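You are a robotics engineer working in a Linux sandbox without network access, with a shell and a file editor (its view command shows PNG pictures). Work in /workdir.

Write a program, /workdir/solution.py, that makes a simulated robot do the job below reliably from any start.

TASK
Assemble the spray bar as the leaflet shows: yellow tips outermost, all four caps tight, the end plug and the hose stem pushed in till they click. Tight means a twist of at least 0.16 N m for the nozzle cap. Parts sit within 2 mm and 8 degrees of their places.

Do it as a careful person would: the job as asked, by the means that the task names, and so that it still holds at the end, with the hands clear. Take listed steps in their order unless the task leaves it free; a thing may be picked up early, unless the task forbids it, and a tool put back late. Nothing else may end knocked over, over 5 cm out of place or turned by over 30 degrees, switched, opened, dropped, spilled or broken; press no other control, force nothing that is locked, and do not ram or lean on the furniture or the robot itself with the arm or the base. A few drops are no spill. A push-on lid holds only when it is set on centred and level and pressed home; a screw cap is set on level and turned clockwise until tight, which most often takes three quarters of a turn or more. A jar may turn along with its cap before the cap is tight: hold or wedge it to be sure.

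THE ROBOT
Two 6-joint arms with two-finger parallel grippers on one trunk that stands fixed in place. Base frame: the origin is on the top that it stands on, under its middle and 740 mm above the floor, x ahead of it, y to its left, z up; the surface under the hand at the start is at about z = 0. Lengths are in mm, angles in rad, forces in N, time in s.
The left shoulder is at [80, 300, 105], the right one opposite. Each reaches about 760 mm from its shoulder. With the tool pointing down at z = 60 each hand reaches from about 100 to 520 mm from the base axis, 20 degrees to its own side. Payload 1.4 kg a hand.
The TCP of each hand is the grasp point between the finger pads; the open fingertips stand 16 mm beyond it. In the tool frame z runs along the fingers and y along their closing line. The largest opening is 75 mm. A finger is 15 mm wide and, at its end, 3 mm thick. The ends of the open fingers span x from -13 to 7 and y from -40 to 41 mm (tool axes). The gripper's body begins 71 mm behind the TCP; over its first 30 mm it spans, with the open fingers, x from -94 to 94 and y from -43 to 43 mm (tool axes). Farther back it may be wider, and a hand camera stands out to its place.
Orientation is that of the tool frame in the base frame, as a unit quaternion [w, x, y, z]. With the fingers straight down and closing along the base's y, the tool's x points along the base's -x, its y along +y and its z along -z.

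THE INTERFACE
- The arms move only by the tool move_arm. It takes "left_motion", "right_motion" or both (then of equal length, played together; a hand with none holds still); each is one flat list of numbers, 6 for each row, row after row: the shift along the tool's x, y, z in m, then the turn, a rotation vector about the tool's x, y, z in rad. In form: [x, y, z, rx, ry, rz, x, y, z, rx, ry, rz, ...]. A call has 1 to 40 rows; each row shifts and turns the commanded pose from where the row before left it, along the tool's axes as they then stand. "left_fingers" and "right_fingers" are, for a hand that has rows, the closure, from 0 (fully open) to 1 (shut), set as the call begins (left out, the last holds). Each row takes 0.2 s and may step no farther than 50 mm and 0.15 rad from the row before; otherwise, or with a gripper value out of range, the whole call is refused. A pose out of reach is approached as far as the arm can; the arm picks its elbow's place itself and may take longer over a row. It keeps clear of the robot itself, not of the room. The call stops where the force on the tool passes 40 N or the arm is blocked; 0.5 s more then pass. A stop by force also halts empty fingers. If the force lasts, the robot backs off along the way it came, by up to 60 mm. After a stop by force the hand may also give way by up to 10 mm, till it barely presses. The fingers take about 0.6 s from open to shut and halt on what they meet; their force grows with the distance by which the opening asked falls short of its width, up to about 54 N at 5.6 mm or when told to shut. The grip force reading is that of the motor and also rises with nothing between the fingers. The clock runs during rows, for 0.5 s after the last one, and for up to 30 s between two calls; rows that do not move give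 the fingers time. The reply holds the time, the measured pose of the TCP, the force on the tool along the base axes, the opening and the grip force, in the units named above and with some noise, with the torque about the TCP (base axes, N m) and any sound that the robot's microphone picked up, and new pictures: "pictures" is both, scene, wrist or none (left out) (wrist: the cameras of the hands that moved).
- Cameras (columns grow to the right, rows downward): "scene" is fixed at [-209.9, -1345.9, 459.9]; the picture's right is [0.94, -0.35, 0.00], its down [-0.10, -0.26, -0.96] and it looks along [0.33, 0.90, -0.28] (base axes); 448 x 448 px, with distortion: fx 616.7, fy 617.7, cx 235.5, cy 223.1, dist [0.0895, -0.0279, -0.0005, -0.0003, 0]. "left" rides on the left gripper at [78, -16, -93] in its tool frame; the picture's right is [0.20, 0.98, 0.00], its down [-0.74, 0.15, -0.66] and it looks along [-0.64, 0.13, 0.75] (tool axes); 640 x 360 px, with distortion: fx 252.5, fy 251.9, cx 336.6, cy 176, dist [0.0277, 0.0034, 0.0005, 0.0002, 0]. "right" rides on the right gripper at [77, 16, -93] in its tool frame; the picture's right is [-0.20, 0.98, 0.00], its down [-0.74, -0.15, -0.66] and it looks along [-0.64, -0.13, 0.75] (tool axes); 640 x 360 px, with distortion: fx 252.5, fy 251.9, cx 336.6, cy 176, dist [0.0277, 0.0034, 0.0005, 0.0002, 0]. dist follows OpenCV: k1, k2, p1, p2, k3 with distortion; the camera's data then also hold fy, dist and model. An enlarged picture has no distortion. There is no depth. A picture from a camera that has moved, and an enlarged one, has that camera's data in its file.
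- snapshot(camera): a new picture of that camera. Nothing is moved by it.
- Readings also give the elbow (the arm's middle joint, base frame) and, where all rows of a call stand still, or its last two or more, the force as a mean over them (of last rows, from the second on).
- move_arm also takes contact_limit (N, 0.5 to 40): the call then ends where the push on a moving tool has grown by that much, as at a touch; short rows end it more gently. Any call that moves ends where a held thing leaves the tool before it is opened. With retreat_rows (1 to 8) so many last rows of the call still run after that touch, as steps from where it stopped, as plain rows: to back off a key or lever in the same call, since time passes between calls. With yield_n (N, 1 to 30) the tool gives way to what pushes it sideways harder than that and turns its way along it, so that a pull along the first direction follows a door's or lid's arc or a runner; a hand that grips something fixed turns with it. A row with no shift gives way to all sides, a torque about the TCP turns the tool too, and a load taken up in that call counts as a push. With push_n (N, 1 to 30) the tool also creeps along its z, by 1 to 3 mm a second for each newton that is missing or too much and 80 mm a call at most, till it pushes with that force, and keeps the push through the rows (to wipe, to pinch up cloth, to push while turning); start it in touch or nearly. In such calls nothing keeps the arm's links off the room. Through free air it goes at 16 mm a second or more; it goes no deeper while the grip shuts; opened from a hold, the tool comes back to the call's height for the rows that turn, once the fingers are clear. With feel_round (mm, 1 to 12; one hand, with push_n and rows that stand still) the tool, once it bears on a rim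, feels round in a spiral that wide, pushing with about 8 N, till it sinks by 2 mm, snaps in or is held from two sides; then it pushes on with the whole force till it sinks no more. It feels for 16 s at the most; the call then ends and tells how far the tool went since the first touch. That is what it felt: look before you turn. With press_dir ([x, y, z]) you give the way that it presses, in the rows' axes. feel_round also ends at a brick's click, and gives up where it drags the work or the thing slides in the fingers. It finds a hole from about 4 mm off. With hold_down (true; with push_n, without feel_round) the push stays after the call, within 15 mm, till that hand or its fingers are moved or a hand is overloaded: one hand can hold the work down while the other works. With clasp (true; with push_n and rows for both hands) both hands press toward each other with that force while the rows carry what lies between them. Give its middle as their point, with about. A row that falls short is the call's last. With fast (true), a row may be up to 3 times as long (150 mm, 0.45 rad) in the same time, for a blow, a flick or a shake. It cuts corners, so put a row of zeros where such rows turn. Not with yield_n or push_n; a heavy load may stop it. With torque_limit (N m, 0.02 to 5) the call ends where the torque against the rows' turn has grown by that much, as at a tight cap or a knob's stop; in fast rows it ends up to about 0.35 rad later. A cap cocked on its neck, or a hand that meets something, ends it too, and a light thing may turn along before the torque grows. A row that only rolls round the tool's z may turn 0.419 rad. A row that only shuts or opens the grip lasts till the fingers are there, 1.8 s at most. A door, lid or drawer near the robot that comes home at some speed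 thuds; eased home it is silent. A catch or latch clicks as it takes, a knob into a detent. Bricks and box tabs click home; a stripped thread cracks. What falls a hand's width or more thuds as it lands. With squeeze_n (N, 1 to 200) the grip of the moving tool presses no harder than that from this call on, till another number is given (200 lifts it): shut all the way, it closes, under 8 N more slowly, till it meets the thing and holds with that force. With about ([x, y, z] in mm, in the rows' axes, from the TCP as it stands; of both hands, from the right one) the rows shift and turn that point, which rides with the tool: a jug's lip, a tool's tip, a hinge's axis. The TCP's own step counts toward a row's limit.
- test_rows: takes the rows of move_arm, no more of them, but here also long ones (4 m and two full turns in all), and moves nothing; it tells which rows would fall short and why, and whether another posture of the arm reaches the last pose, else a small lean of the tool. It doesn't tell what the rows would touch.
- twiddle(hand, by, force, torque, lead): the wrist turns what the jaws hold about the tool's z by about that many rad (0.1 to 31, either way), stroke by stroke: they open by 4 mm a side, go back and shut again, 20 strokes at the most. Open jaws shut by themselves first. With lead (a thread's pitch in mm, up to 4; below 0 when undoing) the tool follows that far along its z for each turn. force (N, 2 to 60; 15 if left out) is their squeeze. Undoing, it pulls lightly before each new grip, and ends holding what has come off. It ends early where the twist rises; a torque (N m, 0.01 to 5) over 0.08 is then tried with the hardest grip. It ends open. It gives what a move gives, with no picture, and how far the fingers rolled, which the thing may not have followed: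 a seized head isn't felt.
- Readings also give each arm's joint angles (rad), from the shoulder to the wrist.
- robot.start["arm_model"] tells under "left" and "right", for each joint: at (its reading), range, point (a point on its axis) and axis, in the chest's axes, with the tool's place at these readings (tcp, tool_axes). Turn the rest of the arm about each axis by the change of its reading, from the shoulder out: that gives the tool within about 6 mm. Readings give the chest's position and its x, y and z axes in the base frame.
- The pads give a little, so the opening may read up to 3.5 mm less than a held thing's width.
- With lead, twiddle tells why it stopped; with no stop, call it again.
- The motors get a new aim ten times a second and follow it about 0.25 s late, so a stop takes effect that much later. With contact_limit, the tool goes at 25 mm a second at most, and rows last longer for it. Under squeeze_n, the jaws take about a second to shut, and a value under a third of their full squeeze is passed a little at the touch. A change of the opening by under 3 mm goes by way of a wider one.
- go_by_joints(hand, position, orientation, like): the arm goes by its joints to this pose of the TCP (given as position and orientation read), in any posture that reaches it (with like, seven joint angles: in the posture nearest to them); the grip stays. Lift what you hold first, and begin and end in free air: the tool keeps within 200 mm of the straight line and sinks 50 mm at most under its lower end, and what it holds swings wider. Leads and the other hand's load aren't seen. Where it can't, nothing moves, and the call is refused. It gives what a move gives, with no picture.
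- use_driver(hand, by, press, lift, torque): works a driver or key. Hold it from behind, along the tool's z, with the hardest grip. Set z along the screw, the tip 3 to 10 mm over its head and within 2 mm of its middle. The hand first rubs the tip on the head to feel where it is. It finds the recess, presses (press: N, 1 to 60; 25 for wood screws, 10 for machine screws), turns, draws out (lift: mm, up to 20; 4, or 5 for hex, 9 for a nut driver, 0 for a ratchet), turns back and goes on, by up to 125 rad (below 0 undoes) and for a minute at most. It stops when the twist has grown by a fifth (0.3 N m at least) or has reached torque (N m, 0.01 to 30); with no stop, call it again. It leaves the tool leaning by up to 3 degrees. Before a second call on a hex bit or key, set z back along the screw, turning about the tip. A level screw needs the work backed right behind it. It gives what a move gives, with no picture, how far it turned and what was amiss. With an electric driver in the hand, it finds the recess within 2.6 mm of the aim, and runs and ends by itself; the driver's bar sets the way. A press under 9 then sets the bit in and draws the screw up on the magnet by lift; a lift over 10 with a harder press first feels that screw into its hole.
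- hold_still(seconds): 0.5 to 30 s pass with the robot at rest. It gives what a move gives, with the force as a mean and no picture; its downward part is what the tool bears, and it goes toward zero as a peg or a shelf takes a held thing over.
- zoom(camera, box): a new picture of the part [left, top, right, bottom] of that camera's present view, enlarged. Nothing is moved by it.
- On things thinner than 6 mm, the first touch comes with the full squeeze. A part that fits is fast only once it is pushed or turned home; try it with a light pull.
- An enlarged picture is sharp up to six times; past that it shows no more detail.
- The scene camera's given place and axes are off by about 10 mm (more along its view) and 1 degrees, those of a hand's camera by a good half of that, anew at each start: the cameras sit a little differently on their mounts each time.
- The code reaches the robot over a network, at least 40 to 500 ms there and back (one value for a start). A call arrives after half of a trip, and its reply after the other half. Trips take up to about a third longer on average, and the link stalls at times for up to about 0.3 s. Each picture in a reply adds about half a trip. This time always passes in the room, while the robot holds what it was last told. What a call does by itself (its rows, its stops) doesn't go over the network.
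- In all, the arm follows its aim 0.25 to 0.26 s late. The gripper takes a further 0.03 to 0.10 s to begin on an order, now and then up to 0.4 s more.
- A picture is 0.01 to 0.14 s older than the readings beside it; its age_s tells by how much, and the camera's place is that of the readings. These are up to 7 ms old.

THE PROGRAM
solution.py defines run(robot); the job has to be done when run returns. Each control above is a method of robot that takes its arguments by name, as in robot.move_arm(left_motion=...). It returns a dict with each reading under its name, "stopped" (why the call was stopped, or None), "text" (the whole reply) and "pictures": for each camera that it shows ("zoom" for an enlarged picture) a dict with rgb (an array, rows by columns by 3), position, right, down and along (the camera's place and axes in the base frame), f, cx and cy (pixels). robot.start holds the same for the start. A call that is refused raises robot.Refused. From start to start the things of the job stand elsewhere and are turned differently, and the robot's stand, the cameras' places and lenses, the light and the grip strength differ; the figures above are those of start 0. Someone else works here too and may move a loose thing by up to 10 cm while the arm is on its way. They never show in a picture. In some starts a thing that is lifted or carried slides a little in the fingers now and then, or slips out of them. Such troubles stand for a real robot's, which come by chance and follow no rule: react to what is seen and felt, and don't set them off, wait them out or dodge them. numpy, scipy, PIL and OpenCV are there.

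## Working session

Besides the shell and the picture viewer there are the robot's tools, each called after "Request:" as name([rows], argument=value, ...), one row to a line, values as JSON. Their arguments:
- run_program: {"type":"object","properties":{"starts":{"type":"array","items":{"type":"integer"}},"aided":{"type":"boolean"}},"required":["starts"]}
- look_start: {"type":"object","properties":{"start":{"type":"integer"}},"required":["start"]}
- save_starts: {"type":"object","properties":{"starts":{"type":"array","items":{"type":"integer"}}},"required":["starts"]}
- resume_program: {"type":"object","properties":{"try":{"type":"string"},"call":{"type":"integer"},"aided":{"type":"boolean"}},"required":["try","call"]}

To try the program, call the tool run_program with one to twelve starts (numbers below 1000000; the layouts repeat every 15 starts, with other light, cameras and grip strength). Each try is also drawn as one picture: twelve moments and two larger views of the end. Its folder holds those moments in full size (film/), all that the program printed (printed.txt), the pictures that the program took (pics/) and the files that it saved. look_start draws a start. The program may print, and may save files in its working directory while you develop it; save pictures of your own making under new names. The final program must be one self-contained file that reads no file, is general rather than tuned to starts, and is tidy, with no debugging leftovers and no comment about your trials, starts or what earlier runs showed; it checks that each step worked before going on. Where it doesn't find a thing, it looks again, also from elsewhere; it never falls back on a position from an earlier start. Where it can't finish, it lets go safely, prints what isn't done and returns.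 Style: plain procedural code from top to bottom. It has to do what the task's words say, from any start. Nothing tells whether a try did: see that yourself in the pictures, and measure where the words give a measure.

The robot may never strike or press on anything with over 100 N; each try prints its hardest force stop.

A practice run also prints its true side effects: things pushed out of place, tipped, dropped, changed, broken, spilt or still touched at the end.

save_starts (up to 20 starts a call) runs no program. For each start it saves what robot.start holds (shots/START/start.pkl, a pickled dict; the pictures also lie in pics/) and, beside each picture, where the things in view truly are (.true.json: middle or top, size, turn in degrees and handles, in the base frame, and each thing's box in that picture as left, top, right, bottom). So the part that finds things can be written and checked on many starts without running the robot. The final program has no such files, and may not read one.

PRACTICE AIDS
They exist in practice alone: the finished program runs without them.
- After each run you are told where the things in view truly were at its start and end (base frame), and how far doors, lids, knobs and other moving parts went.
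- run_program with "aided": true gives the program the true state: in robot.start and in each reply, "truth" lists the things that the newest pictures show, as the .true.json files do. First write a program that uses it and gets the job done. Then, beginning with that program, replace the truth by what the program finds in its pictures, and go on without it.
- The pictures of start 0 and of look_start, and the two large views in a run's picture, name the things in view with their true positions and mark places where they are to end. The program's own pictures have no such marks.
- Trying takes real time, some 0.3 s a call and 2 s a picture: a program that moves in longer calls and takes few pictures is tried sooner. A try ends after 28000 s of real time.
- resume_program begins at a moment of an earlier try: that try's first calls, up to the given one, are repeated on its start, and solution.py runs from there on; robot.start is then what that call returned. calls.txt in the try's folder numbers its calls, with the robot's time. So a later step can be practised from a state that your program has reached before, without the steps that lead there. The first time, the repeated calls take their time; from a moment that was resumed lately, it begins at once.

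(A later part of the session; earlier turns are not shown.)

```bash
cd /workdir && cat src/30_pictures.py src/35_spots.py src/62_find.py
```

```text
# ---------------------------------------------------------------- pictures

def white_of(rgb):
    """The colour of the grey table top, which fills most of a wrist picture."""
    pixels = rgb.reshape(-1, 3)[::11].astype(np.float32)
    bright = pixels.mean(1)
    grey = (bright > np.percentile(bright, 45)) & (np.ptp(pixels, axis=1) < 0.25 * bright)
    return np.median(pixels[grey if grey.sum() > 100 else slice(None)], 0)


def project(view, points):
    d = (np.asarray(points, float) - view['place']) @ view['axes']
    x = d[..., :2] / np.maximum(d[..., 2:], 1.)
    r2 = np.minimum((x * x).sum(-1, keepdims=True), 6.)
    k = view['dist']
    tangential = 2 * x * (x @ [k[3], k[2]])[..., None] + r2 * [k[3], k[2]]
    return (x * (1 + k[0] * r2 + k[1] * r2 * r2) + tangential) * view['f'] + view['centre']


def sight(view, pixel):
    """The direction, in the camera's axes and with z = 1, that a pixel looks in."""
    k = np.array([[view['f'][0], 0, view['centre'][0]], [0, view['f'][1], view['centre'][1]], [0, 0, 1]])
    return np.r_[cv2.undistortPoints(np.array(pixel, float).reshape(1, 1, 2), k, view['dist']).ravel(), 1.]


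def on_level(view, pixel, z):
    ray = view['axes'] @ sight(view, pixel)
    return view['place'] + ray * (z - view['place'][2]) / min(ray[2], -1e-3)


def sample(image, pixels):
    return ndimage.map_coordinates(image, [pixels[..., 1], pixels[..., 0]], order=1, mode='nearest')


def in_picture(view, pixels, border=2):
    rows, columns = view['rgb'].shape[:2]
    return np.all((pixels > border) & (pixels < [columns - 1 - border, rows - 1 - border]), -1)


TINT = {'green': (-.5, 1, -.5), 'red': (1, -.5, -.5), 'yellow': (.5, .5, -1), 'brass': (1, 0, -1),
        'orange': (1, -1.5, .5), 'blue': (-1, 0, 1)}


def tint(view, colour):
    """An image that is high where that colour is and flat over greys; for black, high where it is dark and dull."""
    if colour not in view['cache']:
        rgb = cv2.GaussianBlur(view['rgb'], (0, 0), 0.7)
        if colour == 'lit or shaded green':
            excess = np.maximum(rgb[..., 1] - rgb[..., ::2].max(2), 0)
            view['cache'][colour] = 0.5 * np.tanh(7 * excess / (rgb.mean(2) + 0.03))
        else:
            view['cache'][colour] = rgb @ np.float32(TINT[colour]) if colour in TINT else rgb.min(2) - 2 * rgb.max(2)
    return view['cache'][colour]


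def inside_hull(hull, pixels, margin):
    edge = np.roll(hull, -1, 0) - hull
    normal = np.c_[edge[:, 1], -edge[:, 0]] / np.maximum(np.linalg.norm(edge, axis=1, keepdims=True), 1e-9)
    return (pixels @ normal.T - (hull * normal).sum(1)).max(1) < margin


def hull_of(view, points):
    pixels = project(view, points)
    order = cv2.convexHull(pixels.astype(np.float32), returnPoints=False).ravel()
    return order, pixels[order]


def outline(view, shape, position, axes, hiding=(), spacing=None):
    """Points along the silhouette of a shape (in its own frame) and their outward normals in the picture."""
    hulls = [hull_of(view, piece @ axes.T + position) for piece in shape]
    covers = [hull_of(view, piece)[1] for piece in hiding]
    spacing = spacing or max(1.5, np.ptp(np.vstack([h for _, h in hulls]), axis=0).max() / 35)
    points, normals = [], []
    for i, (piece, (order, hull)) in enumerate(zip(shape, hulls)):
        edge = np.roll(hull, -1, 0) - hull
        length = np.maximum(np.linalg.norm(edge, axis=1), 1e-9)
        ends = np.cumsum(length)
        along = np.arange(spacing / 2, ends[-1], spacing)
        k = np.searchsorted(ends, along)
        share = ((along - ends[k] + length[k]) / length[k])[:, None]
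        point = piece[order][k] * (1 - share) + np.roll(piece[order], -1, 0)[k] * share
        pixel = hull[k] + edge[k] * share
        keep = in_picture(view, pixel)
        if 'hidden' in view:
            keep &= sample(view['hidden'], pixel) == 0
        for j, (_, other) in enumerate(hulls):
            if j != i:
                keep &= ~inside_hull(other, pixel, 0.5 * spacing)
        for cover in covers:
            keep &= ~inside_hull(cover, pixel, view['f'][0] / 130)
        points.append(point[keep])
        normals.append((np.c_[edge[:, 1], -edge[:, 0]] / length[:, None])[k][keep])
    return np.vstack(points), np.vstack(normals)


def find_edges(view, colour, pixels, normals, reach):
    """Along each normal, the offset of the steepest fall of a colour (for 'any': of any change), and its size."""
    step = max(0.5, reach / 20)
    offsets = np.arange(-reach - step, reach + 1.5 * step, step)
    profile = sample(tint(view, colour), pixels[:, None] + normals[:, None] * offsets[:, None])
    fall = ndimage.gaussian_filter1d(profile, max(0.6, 0.6 / step), axis=1, order=1, mode='nearest') / -step
    if colour == 'any':
        fall = np.abs(fall)
    weighted = fall * np.exp(-0.5 * (offsets / reach) ** 2)
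    k = weighted[:, 1:-1].argmax(1) + 1
    rows = np.arange(len(k))
    a, b, c = fall[rows, k - 1], fall[rows, k], fall[rows, k + 1]
    fine = np.clip(0.5 * (a - c) / np.minimum(a - 2 * b + c, -1e-9), -0.5, 0.5)
    return offsets[k] + fine * step, b


def fit_shape(view, layers, position, axes, shift_sd, turn_sd, reach=3., hiding=()):
    """Move a pose until its outlines lie on the picture's edges.

    layers holds (shape, colour, lowest z, highest z of the outline to use), the hindmost first. shift_sd (base
    axes) and turn_sd (the part's axes) tell how far the pose may stray. Returns the pose, the share of the
    outline that lies on an edge (match) and the length of that share in mm (seen)."""
    start, start_axes = position, axes
    position, axes = np.array(position, float), np.array(axes, float)
    scale = view['f'][0] / max((position - view['place']) @ view['axes'][:, 2], 30.)
    weight = 1 / np.r_[np.broadcast_to(shift_sd, 3), np.broadcast_to(turn_sd, 3)] ** 2
    noise = max(0.25, 0.08 * scale)
    for shrink in (1., 0.7, 0.45, 0.3, 0.2, 0.15):
        span = max(reach * shrink * scale, 0.7 * scale, 2.)
        points, normals, offsets, falls = [], [], [], []
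        for k, (shape, colour, low, high) in enumerate(layers):
            in_front = [piece for layer in layers[k + 1:] for piece in placed(layer[0], position, axes)]
            point, normal = outline(view, shape, position, axes, [*hiding, *in_front])
            within = (point[:, 2] >= low) & (point[:, 2] <= high)
            point, normal = point[within], normal[within]
            if len(point):
                colour = 'lit or shaded green' if colour == 'green' and shrink > 0.4 else colour
                offset, fall = find_edges(view, colour, project(view, point @ axes.T + position), normal, span)
                points.append(point), normals.append(normal), offsets.append(offset)
                falls.append(np.clip(fall / np.clip(np.percentile(fall, 70), 0.004, 0.03) * 3, 0, 1) ** 2 * (fall > 0.002))
        if sum(map(len, points)) < 8:
            return dict(position=start, axes=start_axes, match=0., seen=0.)
        points, normals, offsets, falls = map(np.concatenate, (points, normals, offsets, falls))
        pixels = project(view, points @ axes.T + position)
        moved = [points @ axes.T + position + 0.01 * e for e in np.eye(3)]
        moved += [points @ (axes @ turn(1e-3 * e)).T + position for e in np.eye(3)]
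        slope = np.stack([((project(view, m) - pixels) * normals).sum(1) for m in moved], 1) / ([0.01] * 3 + [1e-3] * 3)
        strayed = np.r_[position - start, turn_vector(start_axes.T @ axes)]
        change, tolerance = np.zeros(6), max(span / 3, 2.5 * noise)
        for _ in range(4):
            miss = offsets - slope @ change
            trust = falls / (1 + (miss / tolerance) ** 2) ** 2 / noise ** 2 * min(1., 30 / len(miss))
            info = slope.T @ (slope * trust[:, None])
            change = np.linalg.solve(info + np.diag(weight), slope.T @ (trust * offsets) - weight * strayed)
            tolerance = max(0.6 * tolerance, 2.5 * noise)
        position, axes = position + change[:3], axes @ turn(change[3:])
    good = (np.abs(offsets - slope @ change) < max(0.8, 0.3 * scale)) & (falls > 0.3)
    steps = np.linalg.norm(np.diff(pixels, axis=0), axis=1)
    return dict(position=position, axes=axes, match=float(good.mean()), seen=good.sum() * np.median(steps) / scale)
def colour_masks(view):
    if 'masks' not in view['cache']:
        hue, full, bright = cv2.split(cv2.cvtColor(cv2.GaussianBlur(view['rgb'], (0, 0), 0.6), cv2.COLOR_RGB2HSV))
        lit = bright > 0.1
        view['cache']['masks'] = {
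            'green': lit & (hue > 100) & (hue < 170) & (full > 0.3),
            'red': lit & ((hue > 340) | (hue < 10)) & (full > 0.45),
            'orange': lit & (hue >= 10) & (hue < 26) & (full > 0.55),
            'gold': (bright > 0.2) & (hue >= 26) & (hue < 62) & (full > 0.4),
            'blue': lit & (hue > 205) & (hue < 240) & (full > 0.5)}
        view['cache']['hue'], view['cache']['full'] = hue, full
    return view['cache']['masks']


def colour_blobs(view):
    """Patches of the parts' colours: colour, middle (pixels), area (pixels), outline, whether wholly in view."""
    found = []
    for colour, mask in colour_masks(view).items():
        for contour in cv2.findContours(mask.astype(np.uint8), cv2.RETR_EXTERNAL, cv2.CHAIN_APPROX_NONE)[0]:
            if len(contour) < 12:
                continue
            left, top, wide, high = cv2.boundingRect(contour)
            window = (slice(top, top + high), slice(left, left + wide))
            filled = np.zeros((high, wide), np.uint8)
            cv2.drawContours(filled, [contour], -1, 1, -1, offset=(-left, -top))
            own = (filled > 0) & mask[window]
            hue, full = np.median(view['cache']['hue'][window][own]), np.percentile(view['cache']['full'][window][own], 70)
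            name = colour if colour != 'gold' else 'yellow' if (hue - 41) / 5 + (full - 0.7) / 0.12 > 0 else 'brass'
            rows, columns = np.nonzero(filled)
            found.append(dict(colour=name, pixel=np.array([columns.mean() + left, rows.mean() + top]), area=len(rows), hue=hue, full=full,
                              contour=contour[:, 0].astype(float), whole=bool(in_picture(view, contour[:, 0], 0).all())))
    return found


def blob_size(view, blob, z):
    """The square root of a blob's area in mm, were it at height z."""
    ray = sight(view, blob['pixel'])
    return np.sqrt(blob['area']) * norm(on_level(view, blob['pixel'], z) - view['place']) / view['f'][0] / norm(ray) ** 1.5




def past_fingers(job, view):
    """Where in a wide view the open hand itself is not in the way."""
    rows, columns = view['rgb'].shape[:2]
    free = np.pad(np.ones((rows - 4, columns - 4), np.uint8), 2)
    pose = true_hand(view['hand'], job['errors'][view['hand']], view['q'])
    for piece in placed(finger_shape(75.) + [box_piece((-100, 12), (-75, 75), (-72, -52))], *pose):
        hull = np.int32(hull_of(view, piece)[1])
        cv2.polylines(cv2.fillConvexPoly(free, hull, 0), [hull], True, 0, 8)
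    return free


def table_picture(job, views, grid):
    """The brightness at a grid of points: the median over the views that look down on them past the fingers."""
    layers = []
    for view in views:
        pixels, rays = project(view, grid), grid - view['place']
        x, y = pixels.astype(np.float32).transpose(2, 0, 1)
        grey = cv2.remap(-tint(view, 'black'), x, y, cv2.INTER_LINEAR)
        free = cv2.remap(past_fingers(job, view), x, y, cv2.INTER_NEAREST) > 0
        steep = -rays[..., 2] > 0.6 * np.linalg.norm(rays, axis=2)
        layers.append(np.where(free & steep & (rays @ view['axes'][:, 2] > 30), grey, np.float32(9)))
    layers = np.sort(layers, axis=0)
    count = (layers < 9).sum(0)
    return np.where(count > 0, np.take_along_axis(layers, count[None] // 2, 0)[0], 0.6).astype(np.float32)


def table_grid(middle, half, step, z):
    x, y = np.meshgrid(*(np.arange(m - h, m + h, step) for m, h in zip(middle, half)), indexing='ij')
    return np.dstack([x, y, np.full(x.shape, float(z))])


def find_bar(job):
    """The bar's frame, from four brass landmarks in a row, or None."""
    brass = [mark['position'] for mark in job['marks'] if mark['colour'] == 'brass' and abs(mark['position'][2] - 64) < 12]
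    for a in brass:
        for b in brass:
            if b[1] > a[1] and abs(norm(b - a) - 234) < 8:
                row = [min(brass, key=lambda p: norm(p - a - (b - a) * k / 3)) for k in range(4)]
                if np.abs(np.linalg.norm(np.diff(row, axis=0), axis=1) - 78).max() < 6:
                    along = 3 * (row[3] - row[0]) + row[2] - row[1]
                    return np.mean(row, 0) * [1, 1, 0], rot_z(np.arctan2(-along[0], along[1]))
    return None


def find_leaflet(job, views):
    """The frame of the leaning leaflet: the middle of its white lower edge, z up its face."""
    grid = table_grid(job['bar'][0] + [190, 0, 0], (160, 460), 2., 0)
    picture, best = table_picture(job, views, grid), (-np.inf,)
    centre = np.array(picture.shape[::-1]) / 2
    for angle in np.arange(-20., 20.1, 0.5):
        warp = cv2.getRotationMatrix2D(centre.tolist(), angle, 1)
        level = cv2.warpAffine(picture, warp, picture.shape[::-1], borderMode=cv2.BORDER_REPLICATE)
        step = np.clip(level[5:] + level[4:-1] - level[1:-4] - level[:-5], -0.3, 0.3)
        score = cv2.blur(step, (210, 1), borderType=cv2.BORDER_CONSTANT)
        row, column = np.unravel_index(score.argmax(), score.shape)
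        best = max(best, (score.max(), angle, tuple(cv2.invertAffineTransform(warp) @ [column, row + 2., 1.])))
    return grid[0, 0] + 2 * np.array([best[2][1], best[2][0], 0]), rot_z(-np.radians(best[1])) @ rot_y(0.6)


def within_station(job, point):
    local = (point - job['bar'][0]) @ job['bar'][1]
    return abs(local[1]) < 560 and -420 < local[0] < 320 and -8 < local[2] < 50


def hits(solids, start, end):
    """Whether the line between two points runs through a solid."""
    return distances(solids, np.linspace(start, end, int(norm(end - start) / 6) + 2)).min() < 0


def coloured_parts(job, views):
    """Colour, place and number of sightings of the coloured parts on the table."""
    solids = [np.array(column) for column in zip(*fixed_solids(job)[-1:], *(
        post(job['bar'][0] + job['bar'][1] @ place, np.eye(3), 18, -14, 26) for place in [*SOCKET_PLACES, *PORT_PLACES.values()]))]
    spots = [spot for view in views for spot in spots_of(view)
             if spot['colour'] != 'brass' and not hits(solids, view['place'], spot_place(spot))]
    found = []
    for group in gather(spots, 16.) if spots else []:
        normal, pull = np.diag([0, 0, 0.02]), 0.02 * SPOT[group[0]['colour']][0] * UP
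        for spot in group:
            ray = spot['view']['axes'] @ spot['ray']
            across = np.eye(3) - np.outer(ray, ray)
            normal, pull = normal + across, pull + across @ spot['view']['place']
        place = np.linalg.solve(normal, pull)
        if within_station(job, place) and all(norm(place - other) > 16 for colour, other, _ in found if colour == group[0]['colour']):
            found.append((group[0]['colour'], place, len(group)))
    return found


def dark_parts(job, views):
    """The same for the caps, which show as dark patches away from the fixed things."""
    grid = table_grid(job['bar'][0] - [60, 0, 0], (360, 580), 2., 16)
    picture = table_picture(job, views, grid)
    around = cv2.medianBlur(np.uint8(np.clip(cv2.dilate(picture, np.ones((9, 9))), 0.4, 0.7) * 255), 41) / 255
    dark = np.float32(np.clip((0.66 - picture / around) / 0.14, 0, 1))
    solids = [np.array(column) for column in zip(*fixed_solids(job)[1:])]
    radius = np.hypot(*np.mgrid[-15:16, -15:16]) * 2
    core, rim = (cv2.filter2D(dark, -1, np.float32(ring / ring.sum())) for ring in (radius < 13, (radius > 22) & (radius < 29)))
    score, found = core - rim, []
    for row, column in np.argwhere((score > 0.3) & (core > 0.85) & (score == cv2.dilate(score, np.ones((13, 13))))):
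        place = grid[row, column] - 5 * UP
        gaps = distances(solids, place + np.outer([-9, 1, 8], UP)).min(0)
        merit = 10 * score[row, column] - 5 * (gaps[0] < 2)
        if (merit > 3 and gaps[1:].min() > 4 and within_station(job, place) and norm(place[:2]) > 80
                and all(norm(place - other) > 20 for _, other, _ in found)):
            found.append(('black', place, merit))
    return found


def supposed_part(colour, place):
    """A part found in the wide views, in the attitude that it most likely has."""
    kind = KIND[colour]
    standing = kind in ('tip', 'cap') or (kind == 'filter' and place[2] > 19)
    axes = np.eye(3) if standing else rot_y(HALF)
    position = place * [1, 1, 0] if standing else place - axes[:, 2] * LENGTH[kind] / 2
    return dict(kind=kind, colour=colour, position=position, axes=axes, known=False, place=None)


def list_parts(job, views):
    """Note the loose parts that the views show; tell whether those still needed are all among them."""
    found = coloured_parts(job, views) + dark_parts(job, views)
    found.sort(key=lambda item: -item[2] * 0.75 ** len(misses_near(job, item[1])))
    job['parts'], complete = [part for part in job['parts'] if part['place'] is not None], True
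    for colour, places in STEPS:
        needed = len(open_places(job, colour, places))
        own = [supposed_part(colour, place) for other, place, _ in found if other == colour][:needed]
        job['parts'] += own
        complete &= len(own) == needed
        note(colour, needed, [(place.round(), round(n, 1)) for other, place, n in found if other == colour][:6])  # DEV
    return complete


def search(job, views=()):
    """Find the loose parts, looking again from elsewhere while some are missing."""
    views = list(views) or look_round(job)
    for _ in range(2):
        if list_parts(job, views):
            break
        views += look_round(job)
    else:
        list_parts(job, views)
    job['lost'] = False


def map_station(job):
    """Calibrate the arms and find the bar, the leaflet and the parts; tell whether the bar was found."""
    views = []
    for _ in range(3):
        views += look_round(job)
        calibrate(job, views)
        job['bar'] = find_bar(job)
        if job['bar']:
            job['leaflet'] = find_leaflet(job, views)
            search(job, views)
            return True
    return False
```

```bash
cd /workdir && cat src/50_motion.py src/55_room.py src/60_survey.py; cat dev/g.py dev/d.py dev/s.py dev/lib.py dev/logger.py dev/full.py dev/build.sh
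```

```text
# ---------------------------------------------------------------- moving and looking

def move(job, **arguments):
    """Move the arms, keep the readings, and note whether a latch was last heard to take or to give."""
    job['reply'] = job['robot'].move_arm(**arguments)
    took, gave = (job['reply']['text'].rfind(sound) for sound in ('snap', 'pop'))
    if took != gave:
        job['clicked'] = took > gave
    return job['reply']


def joints_now(job, hand):
    return inverse(hand, *read_pose(job['reply'], hand), -1.)


def hand_pose(job, hand):
    return true_hand(hand, job['errors'][hand], joints_now(job, hand))


def joints_for(job, hand, position, axes, margin=0.02):
    """The readings at which the hand truly has that pose, or None if it is out of reach."""
    errors = job['errors'][hand]
    level = turn(np.r_[errors[TILT], 0]).T
    q = inverse(hand, arm_foot(hand) + level @ (position - errors[SHIFT] - arm_foot(hand)), level @ axes, -0.2)
    if q is None:
        return None
    q = q - errors[:6]
    if np.any(q < JOINT_LOW + margin) or np.any(q > JOINT_HIGH - margin):
        return None
    return q - np.r_[0, errors[SAG]] * joint_lines(hand, q)[2]


def rows_along(hand, path):
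    poses = [forward(hand, q) for q in path]
    rows = [np.r_[a[1].T @ (b[0] - a[0]) / 1000, turn_vector(a[1].T @ b[1])] for a, b in zip(poses, poses[1:])]
    return np.reshape(rows, (-1, 6))


def sweep(hand, start, end, count=1):
    """Joint angles from start to end, easing in and out, in steps that make allowed rows."""
    while True:
        share = np.linspace(0, 1, count + 1)[:, None]
        path = start + (end - start) * (0.5 * share + 0.25 - 0.25 * np.cos(np.pi * share))
        rows = rows_along(hand, path)
        excess = max(np.linalg.norm(rows[:, :3], axis=1).max() / 0.045, np.linalg.norm(rows[:, 3:], axis=1).max() / 0.14)
        if excess <= 1:
            return list(path)
        count = max(count + 1, int(count * excess))


def play(job, paths, rest=3, pictures='none', **options):
    """Take each hand along its joint angles, then let it come to rest."""
    rows = {hand: np.vstack([rows_along(hand, path), np.zeros((rest, 6))]) for hand, path in paths.items()}
    count = max(map(len, rows.values()))
    for first in range(0, count, 40):
        motions = {hand + '_motion': np.vstack([r, np.zeros((count - len(r), 6))])[first:first + 40].ravel().tolist()
                   for hand, r in rows.items()}
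        reply = move(job, pictures=pictures if first + 40 >= count else 'none', **motions, **options)
        if reply['stopped']:
            break
    return reply


def given_pose(picture):
    axes = np.array([picture['right'], picture['down'], picture['along']], float).T
    return np.array(picture['position'], float), Rotation.from_matrix(axes).as_matrix()


def view_of(job, hand, picture, white=None):
    """A picture, white-balanced, with the true pose of the camera that took it."""
    q = inverse(hand, *holding_at(job['mount'][hand], *given_pose(picture)), -1.)
    white = white_of(picture['rgb']) if white is None else white
    view = dict(hand=hand, q=q, slopes=camera_slopes(hand, q), white=white, cache={},
                rgb=picture['rgb'].astype(np.float32) * np.float32(0.6 / white),
                f=np.array([picture['f'], picture.get('fy', picture['f'])], float),
                centre=np.array([picture['cx'], picture['cy']], float), dist=np.array(picture.get('dist', np.zeros(5)), float))
    settle_views(job['errors'], [view])
    return view


def camera_now(job, hand):
    place, axes = true_camera(hand, job['errors'][hand], joints_now(job, hand))
    return dict(job['lens'][hand], place=place, axes=axes)


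def close_up(job, hand, points, border=6.):
    """An enlarged view of these points, with a border in mm around them."""
    camera = camera_now(job, hand)
    pixels = project(camera, points)
    half = np.ptp(pixels, axis=0) / 2 + border * camera['f'][0] / norm(np.mean(points, 0) - camera['place'])
    half = np.clip(max(half[0], half[1] * 16 / 9), 54, 320) * np.array([1, 9 / 16])
    middle = np.clip((pixels.min(0) + pixels.max(0)) / 2, half, [640, 360] - half)
    reply = job['robot'].zoom(camera=hand, box=[int(round(v)) for v in np.r_[middle - half, middle + half]])
    return view_of(job, hand, reply['pictures']['zoom'], camera['white'])


# ---------------------------------------------------------------- keeping clear
# A solid is a box whose edges along z are rounded: middle, axes, half sizes, radius.

def block(origin, axes, x, y, z, radius=1.):
    low, high = np.array([x, y, z], float).T
    return origin + axes @ (low + high) / 2, axes, (high - low) / 2 - [radius, radius, 0], radius


def post(origin, axes, radius, low, high):
    return block(origin, axes, (-radius, radius), (-radius, radius), (low, high), radius)


def fixed_solids(job):
    """The table, the robot's pole and feet, the bar with its racks, and the leaflet."""
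    zero, square = np.zeros(3), np.eye(3)
    solids = [block(zero, square, (-900, 900), (-1500, 1500), (-200, 0)), post(zero, square, 48, 0, 65),
              post(90 * UP, rot_y(-0.33), 28, -40, 800)]
    for hand in SIDE:
        foot = (arm_foot(hand) + job['errors'][hand][SHIFT]) * [1, 1, 0]
        solids += [block(foot, square, (-37, 37), (-101, 101), (-50, 4)), post(foot, square, 58, 0, 125)]
    bar = job['bar']
    solids += [block(*bar, (-31, 31), (-124, 124), (-50, 7)), block(*bar, (-12.5, 12.5), (-150, 150), (27.5, 52.5))]
    solids.append(post(bar[0] + 40 * UP, bar[1] @ rot_x(HALF), 11.2, -165.5, 165.5))
    solids += [post(bar[0] + bar[1] @ place, square, 12, -24, 0) for place in SOCKET_PLACES]
    for side, height in ((1, 28), (-1, 16)):
        solids += [block(*bar, (-22, 22), (78 * side - 6, 78 * side + 6), (0, 59)),
                   block(*bar, (-136, -104), (125 * side - 92, 125 * side + 92), (-50, height)),
                   block(*bar, (-132, -108), (125 * side - 114, 125 * side + 114), (-50, 5))]
    return solids + [block(*job['leaflet'], (-16, 150), (-226, 226), (-20, 345))]


def part_solids(part):
    if not part['known'] and (part['kind'] == 'cap' or not is_upright(part)):
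        return [post(middle_of(part) * [1, 1, 0], np.eye(3), 21 if part['kind'] == 'cap' else 27, 0, 22)]
    solids = []
    for piece in SHAPE[part['kind']]:
        low, high = piece.min(0), piece.max(0)
        radius = np.linalg.norm(piece[:, :2], axis=1).max()
        solids.append(block(part['position'], part['axes'], *zip(low, high)) if len(piece) == 8
                      else post(part['position'], part['axes'], radius, low[2], high[2]))
    return solids


def room(job, without=None):
    """All solids but those of one part, as arrays."""
    solids = fixed_solids(job) + [s for part in job['parts'] if part is not without for s in part_solids(part)]
    return [np.array(column) for column in zip(*solids)]


def distances(solids, points):
    middle, axes, half, radius = solids
    over = np.abs((points[None] - middle[:, None]) @ axes) - half[:, None]
    flat = np.hypot(np.maximum(over[..., 0], 0), np.maximum(over[..., 1], 0)) - radius[:, None]
    return np.hypot(np.maximum(flat, 0), np.maximum(over[..., 2], 0)) + np.minimum(np.maximum(flat, over[..., 2]), 0)


def clearance(solids, balls):
    """The least gap between the solids and these balls (x, y, z, radius)."""
    middle = balls[:, :3].mean(0)
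    span = (np.linalg.norm(balls[:, :3] - middle, axis=1) + balls[:, 3]).max()
    near = distances(solids, middle[None])[:, 0] < span + 40
    return min(40., (distances([column[near] for column in solids], balls[:, :3]) - balls[:, 3]).min(initial=40.))


def hidden_by(view, solids, point):
    """The mask of those solids that stand on the camera's side of a point."""
    rows, columns = view['rgb'].shape[:2]
    pixels, mask = np.mgrid[:rows, :columns].reshape(2, -1).T[:, ::-1], np.zeros(rows * columns, bool)
    gap = distances(solids, point + np.vstack([np.zeros(3), np.eye(3)]))
    in_front = (gap[:, 0] > 3) & (gap[:, 0] < 90) & ((gap[:, 1:] - gap[:, :1]) @ (view['place'] - point) < -gap[:, 0])
    for middle, axes, half, radius in zip(*(column[in_front] for column in solids)):
        rim = round_piece((radius + 1, -half[2] - 1), (radius + 1, half[2] + 1), sides=16, phase=np.pi / 16)
        corners = (rim + np.sign(rim) * half * [1, 1, 0]) @ axes.T + middle
        depth = (corners - view['place']) @ view['axes'][:, 2] - 15
        cuts = [a + (b - a) * da / (da - db) for a, da in zip(corners, depth) for b, db in zip(corners, depth) if da > 0 > db]
        if depth.max() > 0:
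            mask |= inside_hull(hull_of(view, np.vstack([corners[depth > 0], *cuts]))[1], pixels, 0)
    return np.uint8(mask.reshape(rows, columns))


def view_past(job, hand, points, border, middle, without):
    """An enlarged view in which is marked what known things hide of the one with that middle."""
    view = close_up(job, hand, points, border)
    solids = room(dict(job, parts=[part for part in job['parts'] if part['known']]), without)
    view['hidden'] = hidden_by(view, solids, middle)
    return view


def finger_balls():
    balls = []
    for z in (16, 12, 7, 1, -6, -13, -23, -34, -46, -58):
        front, thick = (np.interp(-z, [-cut[0] for cut in FINGER], [cut[k] for cut in FINGER]) for k in (1, 3))
        back = np.interp(-z, (-16, 12.9, 71), (-6.3, -30, -92))
        spare = max(0., -z) / 12
        for x in np.linspace(back, front, int((front - back) / (4 + 2 * spare)) + 2):
            balls += [(x, 0, z, spare), (x, np.interp(x, (back, front), (min(thick, 8), thick)), z, spare)]
    return np.array(balls)


FINGER_BALLS = finger_balls()
BODY_BALLS = np.array([(x, y, -80, 24) for x in (-76, -40, -4) for y in (-42, 0, 42)]
                      + [(-44, 0, -120, 38), (-44, 0, -166, 40), (20, 0, -112, 18), (52, 0, -112, 18)], float)


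def hand_balls(hand, opening, held=None):
    """The hand, and what it holds, as balls in the tool's frame."""
    finger = FINGER_BALLS + [0, opening / 2, 0, 0]
    balls = [finger, finger * [1, -1, 1, 1], BODY_BALLS, [(86, -16 * SIDE[hand], -102, 27)]]
    if held:
        steps = np.arange(4, LENGTH[held['kind']], 7)[:, None]
        position, axes = held['in hand']
        balls.append(np.c_[position + steps * axes[:, 2], np.full(len(steps), 21. if held['kind'] == 'cap' else 11.)])
    return np.vstack(balls)


def arm_clearance(job, solids, hand, q, balls):
    """The least gap round an arm at the joint angles q."""
    errors = job['errors'][hand]
    position, axes = true_hand(hand, errors, q)
    _, elbow, wrist, neck, _, _ = arm_chain(hand, q + errors[:6])
    across = rot_z(q[0]) @ rot_y(q[1] + q[2] + q[3])[:, 0]
    links = np.array([neck - 70 * across, neck, wrist, (2 * wrist + elbow) / 3, (wrist + 2 * elbow) / 3])
    return clearance(solids, np.vstack([np.c_[balls[:, :3] @ axes.T + position, balls[:, 3]],
                                        np.c_[links + errors[SHIFT], np.full(len(links), 42.)]]))


# Shoulder, elbow and wrist angles that carry the hand high over the table.
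DETOURS = ((0.2, 1.35, 1.45), (-0.3, 1.7, 1.45), (-0.9, 2.3, 1.45), (0.4, 1.0, 1.2))


def way_clearance(job, solids, hand, stops, balls):
    path = [q for a, b in zip(stops, stops[1:]) for q in np.linspace(a, b, int(np.abs(b - a).max() / 0.04) + 2)[1:]]
    return min(arm_clearance(job, solids, hand, q, balls) for q in path)


def way_to(job, hand, goal, opening):
    """Joint angles that lead to the goal clear of everything, directly or else over the top."""
    held, start = job['held'][hand], joints_now(job, hand)
    solids, balls = room(job, held), hand_balls(hand, opening, held)
    wanted = min(22., min(arm_clearance(job, solids, hand, q, balls) for q in (start, goal)) - 2)
    ways = [[start, goal]]
    for detour in DETOURS:
        first, last = (np.r_[q[0], detour, HALF, q[5]] for q in (start, goal))
        ways += [[start, (first + last) / 2, goal], [start, last, goal], [start, first, goal], [start, first, last, goal]]
    best = (-np.inf, None)
    for stops in ways:
        best = max(best, (way_clearance(job, solids, hand, stops, balls), stops), key=lambda pair: pair[0])
        if best[0] >= wanted:
            break
    stops = best[1]
    return [start] + [q for a, b in zip(stops, stops[1:]) for q in sweep(hand, a, b)[1:]]


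# ---------------------------------------------------------------- survey
# Joint angles of the right arm; the left arm takes their mirror images, half a round later.

RAISED = np.array([0, 0.2, 1.35, 1.45, HALF, 0])
PARKED = np.array([-0.9, 0.15, 1.35, 1.45, HALF, 0])
ROUND = np.array([(-1.57, -0.23, 1.69, 1.42, 1.43, 1.23), (-1.41, -0.27, 1.56, 1.38, 1.3, 1.79),
                  (-1.5, -0.1, 1.6, 1.48, 0.97, 1.7), (-0.94, -0.22, 1.58, 1.21, 1.21, 1.6),
                  (-0.95, -0.1, 1.6, 1.48, 0.97, 1.7), (-0.7, -0.31, 1.64, 1.46, 1.15, 1.),
                  (-0.4, -0.1, 1.6, 1.48, 0.97, 1.7), (0.1, -0.1, 1.6, 1.48, 0.97, 1.7),
                  (0.55, -0.1, 1.6, 1.48, 0.97, 1.7), (0.95, -0.35, 1.9, 1.48, 1.12, 1.5),
                  (0.9, -0.35, 1.95, 1.45, 1.57, 0.5), (0.6, 0.1, 1.6, 1.35, 1.57, 0.),
                  (0.5, 0.35, 1.35, 1.25, 1.77, -0.8), (0.9, 0.1, 1.6, 1.3, 2.17, -1.7),
                  (0.4, 0.1, 1.6, 1.3, 2.17, -1.7), (-0.2, -0.3, 1.9, 1.45, 2.12, -1.6),
                  (-0.7, -0.3, 1.9, 1.45, 2.12, -1.6), (-0.3, 0., 1.6, 1.4, 1.57, 0.)])


def sided(hand, q):
    return q if hand == 'right' else mirrored(q)


def swing_both(job, goals, pictures='none'):
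    count = max(len(sweep(hand, joints_now(job, hand), q)) for hand, q in goals.items()) - 1
    paths = {hand: sweep(hand, joints_now(job, hand), q, count) for hand, q in goals.items()}
    return play(job, paths, 3, pictures, left_fingers=0., right_fingers=0.)


def look_round(job):
    """Wide views of the whole table; each round takes them from slightly other places."""
    shifted = ROUND + [(0., -0.18, 0.15)[job['rounds'] % 3], 0, 0, 0, 0, 0]
    job['rounds'] += 1
    views = []
    swing_both(job, {hand: RAISED for hand in SIDE})
    for right, left in zip(shifted, np.roll(shifted, len(ROUND) // 2, 0)):
        pictures = swing_both(job, {'right': right, 'left': mirrored(left)}, 'wrist').get('pictures', {})
        views += [view_of(job, hand, pictures[hand]) for hand in SIDE if hand in pictures]
    swing_both(job, {hand: sided(hand, PARKED) for hand in SIDE})
    return views


def calibrate(job, views):
    spots = [spot for view in views for spot in spots_of(view)]
    job['errors'] = rough_errors(views, spots)
    settle_views(job['errors'], views)
    job['marks'] = [mark_of(group) for group in gather(spots) if len(group) > 1]
    adjust(job, 3)
    for hand in SIDE:
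        measure_mount(job, hand, views)
        own = [view for view in views if view['hand'] == hand]
        job['lens'][hand] = dict({key: own[0][key] for key in ('f', 'centre', 'dist')},
                                 white=np.median([view['white'] for view in own], 0))
    adjust(job, 6)
    settle_views(job['errors'], views)


import sys,glob,re
for a in sys.argv[1:]:
  for d in sorted(glob.glob('/workdir/runs/'+a)):
    N=[re.sub(r'\s+',' ',re.sub(r'array\(|\s+(?=\])|(?<=\[)\s+','',l)) for l in open(d+'/notes.txt')]
    plan=None
    for i,l in enumerate(N):
        m=re.search(r"PLAN (green|red|yellow) \[(.*?)\] \[(.*?)\] \([\d.]+, '(\w+)', ([-\d.]+), ([-\d.]+)",l)
        if 'PLAN' in l: plan=m
        if 'examined' in l: ex=l
        if 'gripped' in l and plan and abs(float(plan.group(3).split()[2]))<0.9:
            held=[re.search(r'held (\[.*?\] \[.*?\])',x).group(1) for x in N[i+1:i+4] if ' held [' in x][:1]
            print(d[-11:],plan.group(1)[0],plan.group(4)[0],plan.group(6),'z',re.search(r'\(\[.*?, .*?, (.*?)\]',ex).group(1),re.search(r'at grip (.*)',N[i-1]).group(1) if 'at grip' in N[i-1] else '',l.replace('gripped',''),*held); plan=None
import sys,glob,re
for a in sys.argv[1:]:
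  for d in sorted(glob.glob('/workdir/runs/'+a)):
    print('=====',d.split('/')[-1]); N=open(d+'/notes.txt').read().split('\n'); plan=None; ex=None; out=[]
    for l in N:
        l=re.sub(r'array\(|\s+(?=\])|(?<=\[)\s+','',l); l=re.sub(r'\s+',' ',l).replace('])',']').replace('., ',',').replace(', ',',')
        odd=False
        if 'PLAN' in l: plan=l; ex=None; odd=bool(re.search(r",None,|\((9|\d\d)\.\d,'",l)); 
        if 'examined' in l: ex=l
        if re.search('MISS|LOST|NOT|laid|left the|thud|pop|crack|blocked|force on|reach|cap done False|regrip False|seated False|Refus|REFUSED|WARN',l): odd=True
        m=re.search(r'set in (\S+)',l)
        if m and float(m.group(1))>3: odd=True
        m=re.search(r' held \[(.*?)\] \[(.*?)\] (\S+)',l)
        if m and (max(abs(float(x)) for x in m.group(1).split())>3 or max(abs(float(x)) for x in m.group(2).split()[:2])>4 or float(m.group(3))<0.6): odd=True
        if 'press 14' in l: odd=True
        if odd:
            if plan and plan!=l: out.append(plan)
            if ex: out.append(ex)
            plan=ex=None; out.append(l)
    lim=int(__import__('os').environ.get('N',40))
    print('\n'.join(x[:170] for x in out[:lim]))
    if len(out)>lim: print('...',len(out)-lim,'more')
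import sys,glob,re
# s.py run from to : one line per plan
d=glob.glob('/workdir/runs/'+sys.argv[1])[0]; lo,hi=int(sys.argv[2]),int(sys.argv[3]); out=''
for l in open(d+'/notes.txt'):
    m=re.match(r'(\d+) +(.*)',l)
    if not m or not lo<=int(m.group(1))<=hi: continue
    l=re.sub(r'array\(|\s+(?=\])|(?<=\[)\s+','',m.group(2)); l=re.sub(r'\s+',' ',l).replace('])',']').replace(', ',','); 
    if l.startswith('PLAN'): out+='\n'+m.group(1)+' '+re.sub(r'(\d\d+)\.\d?',r'\1',l[5:])
    elif l.startswith('examined'): out+=' |ex '+(re.search(r'\],([\d.]+)\)',l) or re.search('(None)',l)).group(1)
    elif re.match('MISS|LOST|REFUSED|NOT|laid|gripped',l): out+=' |'+l.split()[0]
    elif l.startswith('>>') and 'torque grew' not in l: out+=' |'+l[5:60]
print('\n'.join(x[:200] for x in out.split('\n')[:int(sys.argv[4]) if len(sys.argv)>4 else 14]))
import glob,pickle,sys,time
sys.path.insert(0,'/workdir/dev')
for f in sorted(glob.glob('/workdir/src/*.py')): exec(compile(open(f).read(),f,'exec'))
from mont import mont
np.set_printoptions(precision=2, suppress=True, linewidth=170)
def note(*a): pass
def show(*a): pass
def truth_near(*a): pass
def load(d):
    L=pickle.load(open(glob.glob('/workdir/runs/'+d)[0]+'/log.pkl','rb'))
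    for n,k,r in L:
        for p in r.get('pictures',{}).values():
            if p['rgb'].ndim<3: p['rgb']=cv2.imdecode(p['rgb'],1)
    return L
def rawview(p,white=None):
    rgb=p['rgb']; white=white_of(rgb) if white is None else white
    return dict(rgb=rgb.astype(np.float32)*np.float32(0.6/white),white=white,place=np.array(p['position'],float),axes=Rotation.from_matrix(np.array([p['right'],p['down'],p['along']],float).T).as_matrix(),
        f=np.array([p['f'],p.get('fy',p['f'])],float),centre=np.array([p['cx'],p['cy']],float),dist=np.array(p.get('dist',np.zeros(5)),float),cache={})
def img(v): return np.ascontiguousarray(np.clip(v['rgb']*255,0,255).astype(np.uint8))
def draw(im,v,shape,p,R,col=(255,0,255),hiding=(),k=1):
    pts,_=outline(v,shape,p,R,hiding)
    for u in project(v,pts@R.T+p): cv2.circle(im,tuple(np.round(((u+.5)*k-.5)*8).astype(int)),8,col,-1,cv2.LINE_AA,3)
    return im
def frame(axis,spin=0.):
    z=unit(axis); x=np.cross([0,1.,0],z) if abs(z[2])>0.9 else np.cross(UP,z); x=unit(x)
    return np.c_[x,np.cross(z,x),z]@rot_z(spin)
def views(L):
    out=[]; wh={}
    for i,(n,k,r) in enumerate(L):
        for c,p in r.get('pictures',{}).items():
            h=k['camera'] if c=='zoom' else c
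            if h=='scene': continue
            v=rawview(p,wh.get(h) if c=='zoom' else None); wh[h]=v['white']
            R=v['axes']@camera_axes(h).T; v['qcam']=inverse(h,v['place']-R@CAMERA_PLACE[h],R,-0.05)
            if c!='zoom': v['qtool']=inverse(h,*read_pose(r,h),-0.05)
            v.update(hand=h,i=i,zoom=c=='zoom',truth=r.get('truth'),p=p); out.append(v)
    return out
def truths(L):
    T={}
    for n,k,r in L:
        for t in r.get('truth',[]): T[tuple(t['centre'])]=t
    return list(T.values())
def survey_views(s):
    L=load(f'00[78]_start{s}'); V=[v for v in views(L) if not v['zoom'] and v['qcam'] is not None and v['i']<=19]
    for v in V: v['q']=v['qcam']; v['slopes']=camera_slopes(v['hand'],v['q'])
    return L,V
def mosaic(V,z,xs,ys):
    G=np.stack(np.meshgrid(xs,ys,indexing='ij')+[np.full((len(xs),len(ys)),z)],-1) if False else np.dstack([*np.meshgrid(xs,ys,indexing='ij'),np.full((len(xs),len(ys)),float(z))])
    S=[]
    for h in SIDE:
        W=[v for v in V if v['hand']==h]; fm=cv2.dilate((np.percentile([v['rgb'].mean(2) for v in W],80,axis=0)<0.42).astype(np.uint8),np.ones((9,9)))
        for v in W:
            u=project(v,G).astype(np.float32); im=cv2.remap(v['rgb'],u[...,0],u[...,1],cv2.INTER_LINEAR)
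            d=G-v['place']; ok=in_picture(v,u)&(cv2.remap(fm,u[...,0],u[...,1],cv2.INTER_NEAREST)==0)&((d@v['axes'][:,2])>30)&(-d[...,2]/np.linalg.norm(d,axis=2)>0.6)
            im[~ok]=np.nan; S.append(im)
    import warnings; warnings.simplefilter('ignore')
    return np.nan_to_num(np.nanmedian(S,0))
def mapped(s):
    L,V=survey_views(s); S=[x for v in V for x in spots_of(v)]
    job=dict(errors=rough_errors(V,S),prior={h:(np.zeros(len(ERROR_SD)),ERROR_SD.copy()) for h in SIDE}); settle_views(job['errors'],V)
    job['marks']=[mark_of(g) for g in gather(S) if len(g)>1]
    adjust(job,3); job['m']=[measure_mount(job,h,V) for h in SIDE]; adjust(job,6); settle_views(job['errors'],V)
    return L,V,job
def loadjob(d,idx=None):
    L=load(d); job=pickle.load(open(glob.glob('/workdir/runs/'+d)[0]+'/job.pkl','rb')); V=[]
    job.setdefault('mount',{h:(CAMERA_PLACE[h],camera_axes(h)) for h in SIDE}); job.setdefault('misses',[]); job.setdefault('refused',{h:[] for h in SIDE})
    for i,(n,k,r) in enumerate(L):
        if idx is not None and i not in idx: continue
        for c,p in r.get('pictures',{}).items():
            h=k['camera'] if c=='zoom' else c
            if h=='scene': continue
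            v=view_of(job,h,p,job['lens'][h]['white'] if c=='zoom' else None); v.update(i=i,zoom=c=='zoom'); V.append(v)
    return L,V,job
def label(im,t): cv2.putText(im,str(t),(5,22),0,0.7,(255,0,255),2); return im
def joint_fit(W,make,p0,pos,axes,free_sd,view_sd=0.3,iters=5,reach=3):
    """make(params)->layers; shared position + per-view shift"""
    from scipy.optimize import least_squares
    p=np.array(p0,float); n=len(p); pos=np.array(pos,float); off=np.zeros((len(W),3))
    def sd(h,P):
        e=np.roll(h,-1,0)-h; l=np.linalg.norm(e,axis=1,keepdims=True); k=l[:,0]>1e-6; nn=np.c_[e[:,1],-e[:,0]][k]/l[k]; return (P@nn.T-(h[k]*nn).sum(1)).max(1)
    for it in range(iters):
        Ed=[]
        for v,o in zip(W,off):
            sc=v['f'][0]/((pos-v['place'])@v['axes'][:,2]); e=[]
            for sh,col,lo,hi in make(p):
                pt,nr=outline(v,sh,pos+o,axes); k=(pt[:,2]>=lo)&(pt[:,2]<=hi); pt,nr=pt[k],nr[k]
                if len(pt)==0: e.append(np.zeros((0,2))); continue
                u=project(v,pt@axes.T+pos+o); of,fl=find_edges(tint(v,col),u,nr,max(reach*0.55**it,0.6)*sc); k=fl>0.25*np.percentile(fl,70)
                e.append((u+nr*of[:,None])[k])
            Ed.append((sc,e))
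        def res(x):
            out=[(x[:n]-p0)/free_sd,x[n+3:]/view_sd]; Ly=make(x[:n])
            for j,(v,(sc,e)) in enumerate(zip(W,Ed)):
                P=x[n:n+3]+x[n+3+3*j:n+6+3*j]
                for (sh,*_),ee in zip(Ly,e):
                    if len(ee): out.append(np.min([sd(hull_of(v,pc@axes.T+P)[1],ee) for pc in sh],0)/sc/0.1)
            return np.concatenate(out)
        o=least_squares(res,np.r_[p,pos,off.ravel()],loss='soft_l1',f_scale=1.0+2*(it<2),max_nfev=8,diff_step=None); p=o.x[:n]; pos=o.x[n:n+3]; off=o.x[n+3:].reshape(-1,3)
    ims=[]
    for v,o_ in zip(W,off):
        im=img(v)
        for sh,*_ in make(p): draw(im,v,sh,pos+o_,axes)
        ims.append(im)
    return p,pos,off,ims,np.median(abs(o.fun))*0.1
def drawbox(im,v,c,R,lo,hi,col=(255,0,255),k=1):
    P=box_piece(*zip(lo,hi))@R.T+c
    for i in range(8):
        for j in (1,2,4):
            if not i&j:
                X=np.linspace(P[i],P[i|j],12)
                if ((X-v['place'])@v['axes'][:,2]).min()>20: cv2.polylines(im,[np.round(((project(v,X)+.5)*k-.5)*8).astype(np.int32)],False,col,1,cv2.LINE_AA,3)

import pickle, traceback, time
np.set_printoptions(precision=1, suppress=True, linewidth=250, legacy='1.25')
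class Log:
    def __init__(s,robot): s.r=robot; s.log=[('start',{},robot.start)]; s.start=robot.start; s.Refused=robot.Refused; s.truth=robot.start.get('truth',[])
    def __getattr__(s,n):
        f=getattr(s.r,n)
        def g(**k):
            r=f(**k); keep=dict(r)
            if 'pictures' in r: keep['pictures']={c:dict(p,rgb=cv2.imencode('.jpg',p['rgb'],[cv2.IMWRITE_JPEG_QUALITY,97,cv2.IMWRITE_JPEG_SAMPLING_FACTOR,cv2.IMWRITE_JPEG_SAMPLING_FACTOR_444])[1]) for c,p in r['pictures'].items()}
            if r.get('truth'): s.truth=r['truth']
            s.log.append((n,k,keep))
            ex=[l for l in r['text'].split('\n') if n=='move_arm' and not l.startswith(('left_','right_','left joints','right joints','chest','time_s'))]
            if ex: note('   >>',[l[:130] for l in ex])
            return r
        return g
def slim(job): return {k:v for k,v in job.items() if k not in ('robot','reply','views')}
def truth_near(job,p):
    T=[t for t in job['robot'].truth if norm(np.array(t['centre'])-p)<35]
    return [(t['name'][-6:],[round(c) for c in t['centre']],t['tilt']) for t in T]
def main(job): assemble(job); report(job)
def run(robot):
    robot=Log(robot); JOB[0]=dict(robot=robot); job=new_job(robot); JOB[0]=job
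    try: main(job)
    except Exception: print(traceback.format_exc()[-1200:])
    finally:
        pickle.dump(robot.log,open('log.pkl','wb')); pickle.dump(slim(job),open('job.pkl','wb')); pickle.dump(FITS,open('fits.pkl','wb'))
SHOWN=[0]; JOB=[None]; FITS=[]
def note(*a): open('notes.txt','a').write('%d '%(len(JOB[0]['robot'].log)-1)+' '.join(str(x) for x in a)+'\n')
def show(view,name,fits,hiding=()):
    im=np.ascontiguousarray(np.clip(view['rgb']**0.8*255,0,255).astype(np.uint8)); t=''
    if 'hidden' in view: cv2.drawContours(im,cv2.findContours(view['hidden'],cv2.RETR_LIST,cv2.CHAIN_APPROX_SIMPLE)[0],-1,(0,255,255),1)
    for layers,fit in fits or []:
        t+=' %.2f'%fit['match']
        for k,(sh,col,lo,hi) in enumerate(layers):
            p,_=outline(view,sh,fit['position'],fit['axes'],list(hiding)+[q for l in layers[k+1:] for q in placed(l[0],fit['position'],fit['axes'])]); p=p[(p[:,2]>=lo)&(p[:,2]<=hi)]
            for u in project(view,p@fit['axes'].T+fit['position']): cv2.circle(im,tuple(np.round(u*8).astype(int).tolist()),12,(255,0,255),-1,cv2.LINE_AA,3)
    n=len(JOB[0]['robot'].log)-1
    FITS.append(dict(i=n,name=name,colours=[l[1] for l in fits[0][0]] if fits else None,fit=fits[0][1] if fits else None,hiding=[np.float32(h) for h in hiding],place=view['place'],axes=view['axes'],
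                     hidden=cv2.imencode('.png',view['hidden'])[1] if 'hidden' in view else None))
    cv2.putText(im,'%d %s%s'%(n,name,t),(5,25),0,0.9,(255,0,255),2); SHOWN[0]+=1
    cv2.imwrite('dbg_%03d_%03d_%s.jpg'%(SHOWN[0],n,name),im[...,::-1],[cv2.IMWRITE_JPEG_QUALITY,80])

#!/bin/bash
# usage: build.sh [experiment.py]
cd /workdir; cat src/*.py > solution.py
if [ -n "$1" ]; then cat dev/logger.py "$1" >> solution.py; fi
python -c "compile(open('/workdir/solution.py').read(),'s','exec')" && wc -l solution.py
```

```bash
cd /workdir && python dev/g.py '01[7-9]*' '02*' | cut -c1-200; python dev/s.py 023_start38 0 3000 40
```

```text
017_start11 g l -0.86 z 4.9 [1.1 1. 0.2]  111  16.4 26.5 [-4.2 -0. 12.9]  [-2.5 0.1 4.1] [0.9 0.9 1.1]
017_start13 g l -1.04 z 2.9 [-0.3 -1.8 -0.5]  54  16.6 30.3 [-3.8 -0. 13.8]  [-0.2 -0.6 0.8] [-0.2 0.3 -0.]
/017_start8 g l 1.75 z 11.3 [-1.3 -2.1 0.4]  84  16.4 27.3 [-0.5 -0. 12.3]  [1.3 0.1 0.1] [-0.5 0.8 0.8]
/017_start8 g l 0.96 z 5.9 [1. -1.6 0.8]  100  16.6 28.1 [3.2 0. 12.5]  [-0.6 -0.6 4.5] [-3.1 -1.1 -0.5]
/017_start8 y r 1.98 z 13.7 [0.3 -0.6 -1.1]  124  16.1 27.2 [-0.9 -0. 12.5]  [-0.5 -0.1 -0.8] [-0.7 0. -0.]
/017_start8 y l -1.29 z 12.2 [0.2 -1.3 -0.4]  141  16.0 26.6 [-2.7 0. 14.]  [1.2 -0.1 -0.1] [-1.4 0.7 0.8]

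20 green [380 27 0.] [0. 0. 1.] (3.2,'right',0.79,0.15,3,[338,-92 ,54]) 6.1 |ex 1.0 |gripped
40 green [378 -350 0.] [0. 0. 1.] (4.3,'right',0.0,0.0,0,[338,-326 ,54]) 3.9 |ex 1.0 |gripped
58 green [276 -141 0.] [0. 0. 1.] (3.0,'right',1.57,0.15,2,[338,-170 ,54]) 3.9 |ex 1.0 |gripped
78 green [160 -200 12] [1. 0. 0.] False 0.0 |ex 1.0
113 green [192 -180 6.4] [-0.6 -0.8 0.2] (5.1,'left',0.26,1.75,None,[277,52,5.1]) 27 |ex 0.81
142 green [192 -183 12] [-0.6 -0.8 0.2] (5.2,'left',0.26,1.74,None,[277,52,5.1]) 16 |ex 0.82 |gripped |laid
158 green [276 52 6.9] [0.9 0.5 0.2] (5.4,'left',0.0,0.96,1,[338,-248 ,54]) 1.0 |ex 1.0 |gripped |MISS |laid
186 green [403 -33 6.1] [0.5 0.9 0.2] (5.8,'left',0.0,1.11,1,[338,-248 ,54]) 0.9 |ex 0.98 |gripped |MISS |laid
230 green [114 -139 3.8] [1. 0. 0.2] (6.1,'right',0.26,1.12,1,[338,-248 ,54]) 5.9 |ex 1.0
248 green [103 -137 6.3] [1. -0. 0.2] (5.7,'right',0.0,1.11,1,[338,-248 ,54]) 4.1 |ex 1.0 |gripped
279 yellow [147 -381 0.] [0. 0. 1.] (3.6,'right',4.71,0.0,0,[338,-326 ,78]) 2.4 |ex 1.0
324 yellow [137 -383 13] [1. 0.1 -0.3] (4.5,'right',0.26,1.98,None,[140,-140 ,10]) 18 |ex 1.0 |gripped |MISS
365 yellow [137 -382 13] [1. 0.1 -0.2] (5.5,'right',3.67,-1.67,None,[140,-140 ,10]) 17 |ex None |MISS |LOST
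394 yellow [115 -409 0.] [0. 0. 1.] (5.7,'right',0.0,0.0,0,[338,-326 ,78]) 1.6 |REFUSED
397 yellow [115 -409 0.] [0. 0. 1.] (6.1,'right',0.0,-0.2,0,[338,-326 ,78]) 1.1 |ex 1.0
409 yellow [103 -405 15] [0.9 -0.2 -0.3] (6.1,'right',0.26,1.25,3,[338,-92 ,78]) 1.4 |ex 1.0 |gripped |MISS
431 yellow [104 -405 15] [0.9 -0.2 -0.3] (7.6,'right',0.0,1.25,0,[338,-326 ,78]) 1.4 |ex 0.58
515 yellow [96 -399 20] [0. -0. -1.] (12,'right',1.05,2.56,None,[130 ,10,13]) 47 |REFUSED
581 yellow [96 -399 20] [0. -0. -1.] (13,'right',1.31,2.56,None,[130 ,10,13]) 50 |REFUSED
647 yellow [96 -399 20] [0. -0. -1.] (14,'right',0.79,2.56,None,[130 ,10,13]) 42 |ex 0.53 |MISS |LOST
671 yellow [403 -229 0.] [0. 0. 1.] (2.0,'right',0.0,0.15,3,[338,-92 ,78]) 1.1 |ex 1.0 |gripped
693 yellow [96 -399 0.] [0. 0. 1.] None 2.4 |ex 0.58
896 yellow [102 -400 12] [-1. 0. -0.2] None 82 |ex 0.57
1049 yellow [102 -400 11] [-1. 0. -0.2] None 72 |ex 0.57
1201 yellow [101 -401 10] [-1. 0. -0.2] None 73 |ex 0.56
1354 yellow [101 -401 10] [-1. 0. -0.2] None 82 |ex 0.55
1502 yellow [101 -400 10] [-1. 0. -0.2] None 82 |ex 0.56
1648 yellow [102 -401 11] [-1. 0. -0.2] None 84 |ex 0.57
1794 yellow [101 -401 11] [-1. 0. -0.2] None 80 |ex 0.56
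1941 yellow [102 -400 11] [-1. 0. -0.2] None 84 |ex 0.57
2087 yellow [102 -400 12] [-1. 0. -0.2] None 82 |ex 0.68
2250 yellow [95 -403 1.4] [-1. 0.2 -0.2] None 80 |ex 0.57
2396 yellow [101 -401 10] [-1. 0. -0.2] None 71 |ex 0.58
2542 yellow [101 -400 10] [-1. 0. -0.2] None 57 |ex 0.57
2688 yellow [101 -401 10] [-1. 0. -0.2] None 64 |ex 0.57Traceback (most recent call last):
  File "/workdir/dev/g.py", line 4, in <module>
    N=[re.sub(r'\s+',' ',re.sub(r'array\(|\s+(?=\])|(?<=\[)\s+','',l)) for l in open(d+'/notes.txt')]
                                                                                ~~~~^^^^^^^^^^^^^^^^
FileNotFoundError: [Errno 2] No such file or directory: '/workdir/runs/018_start6/notes.txt'
```

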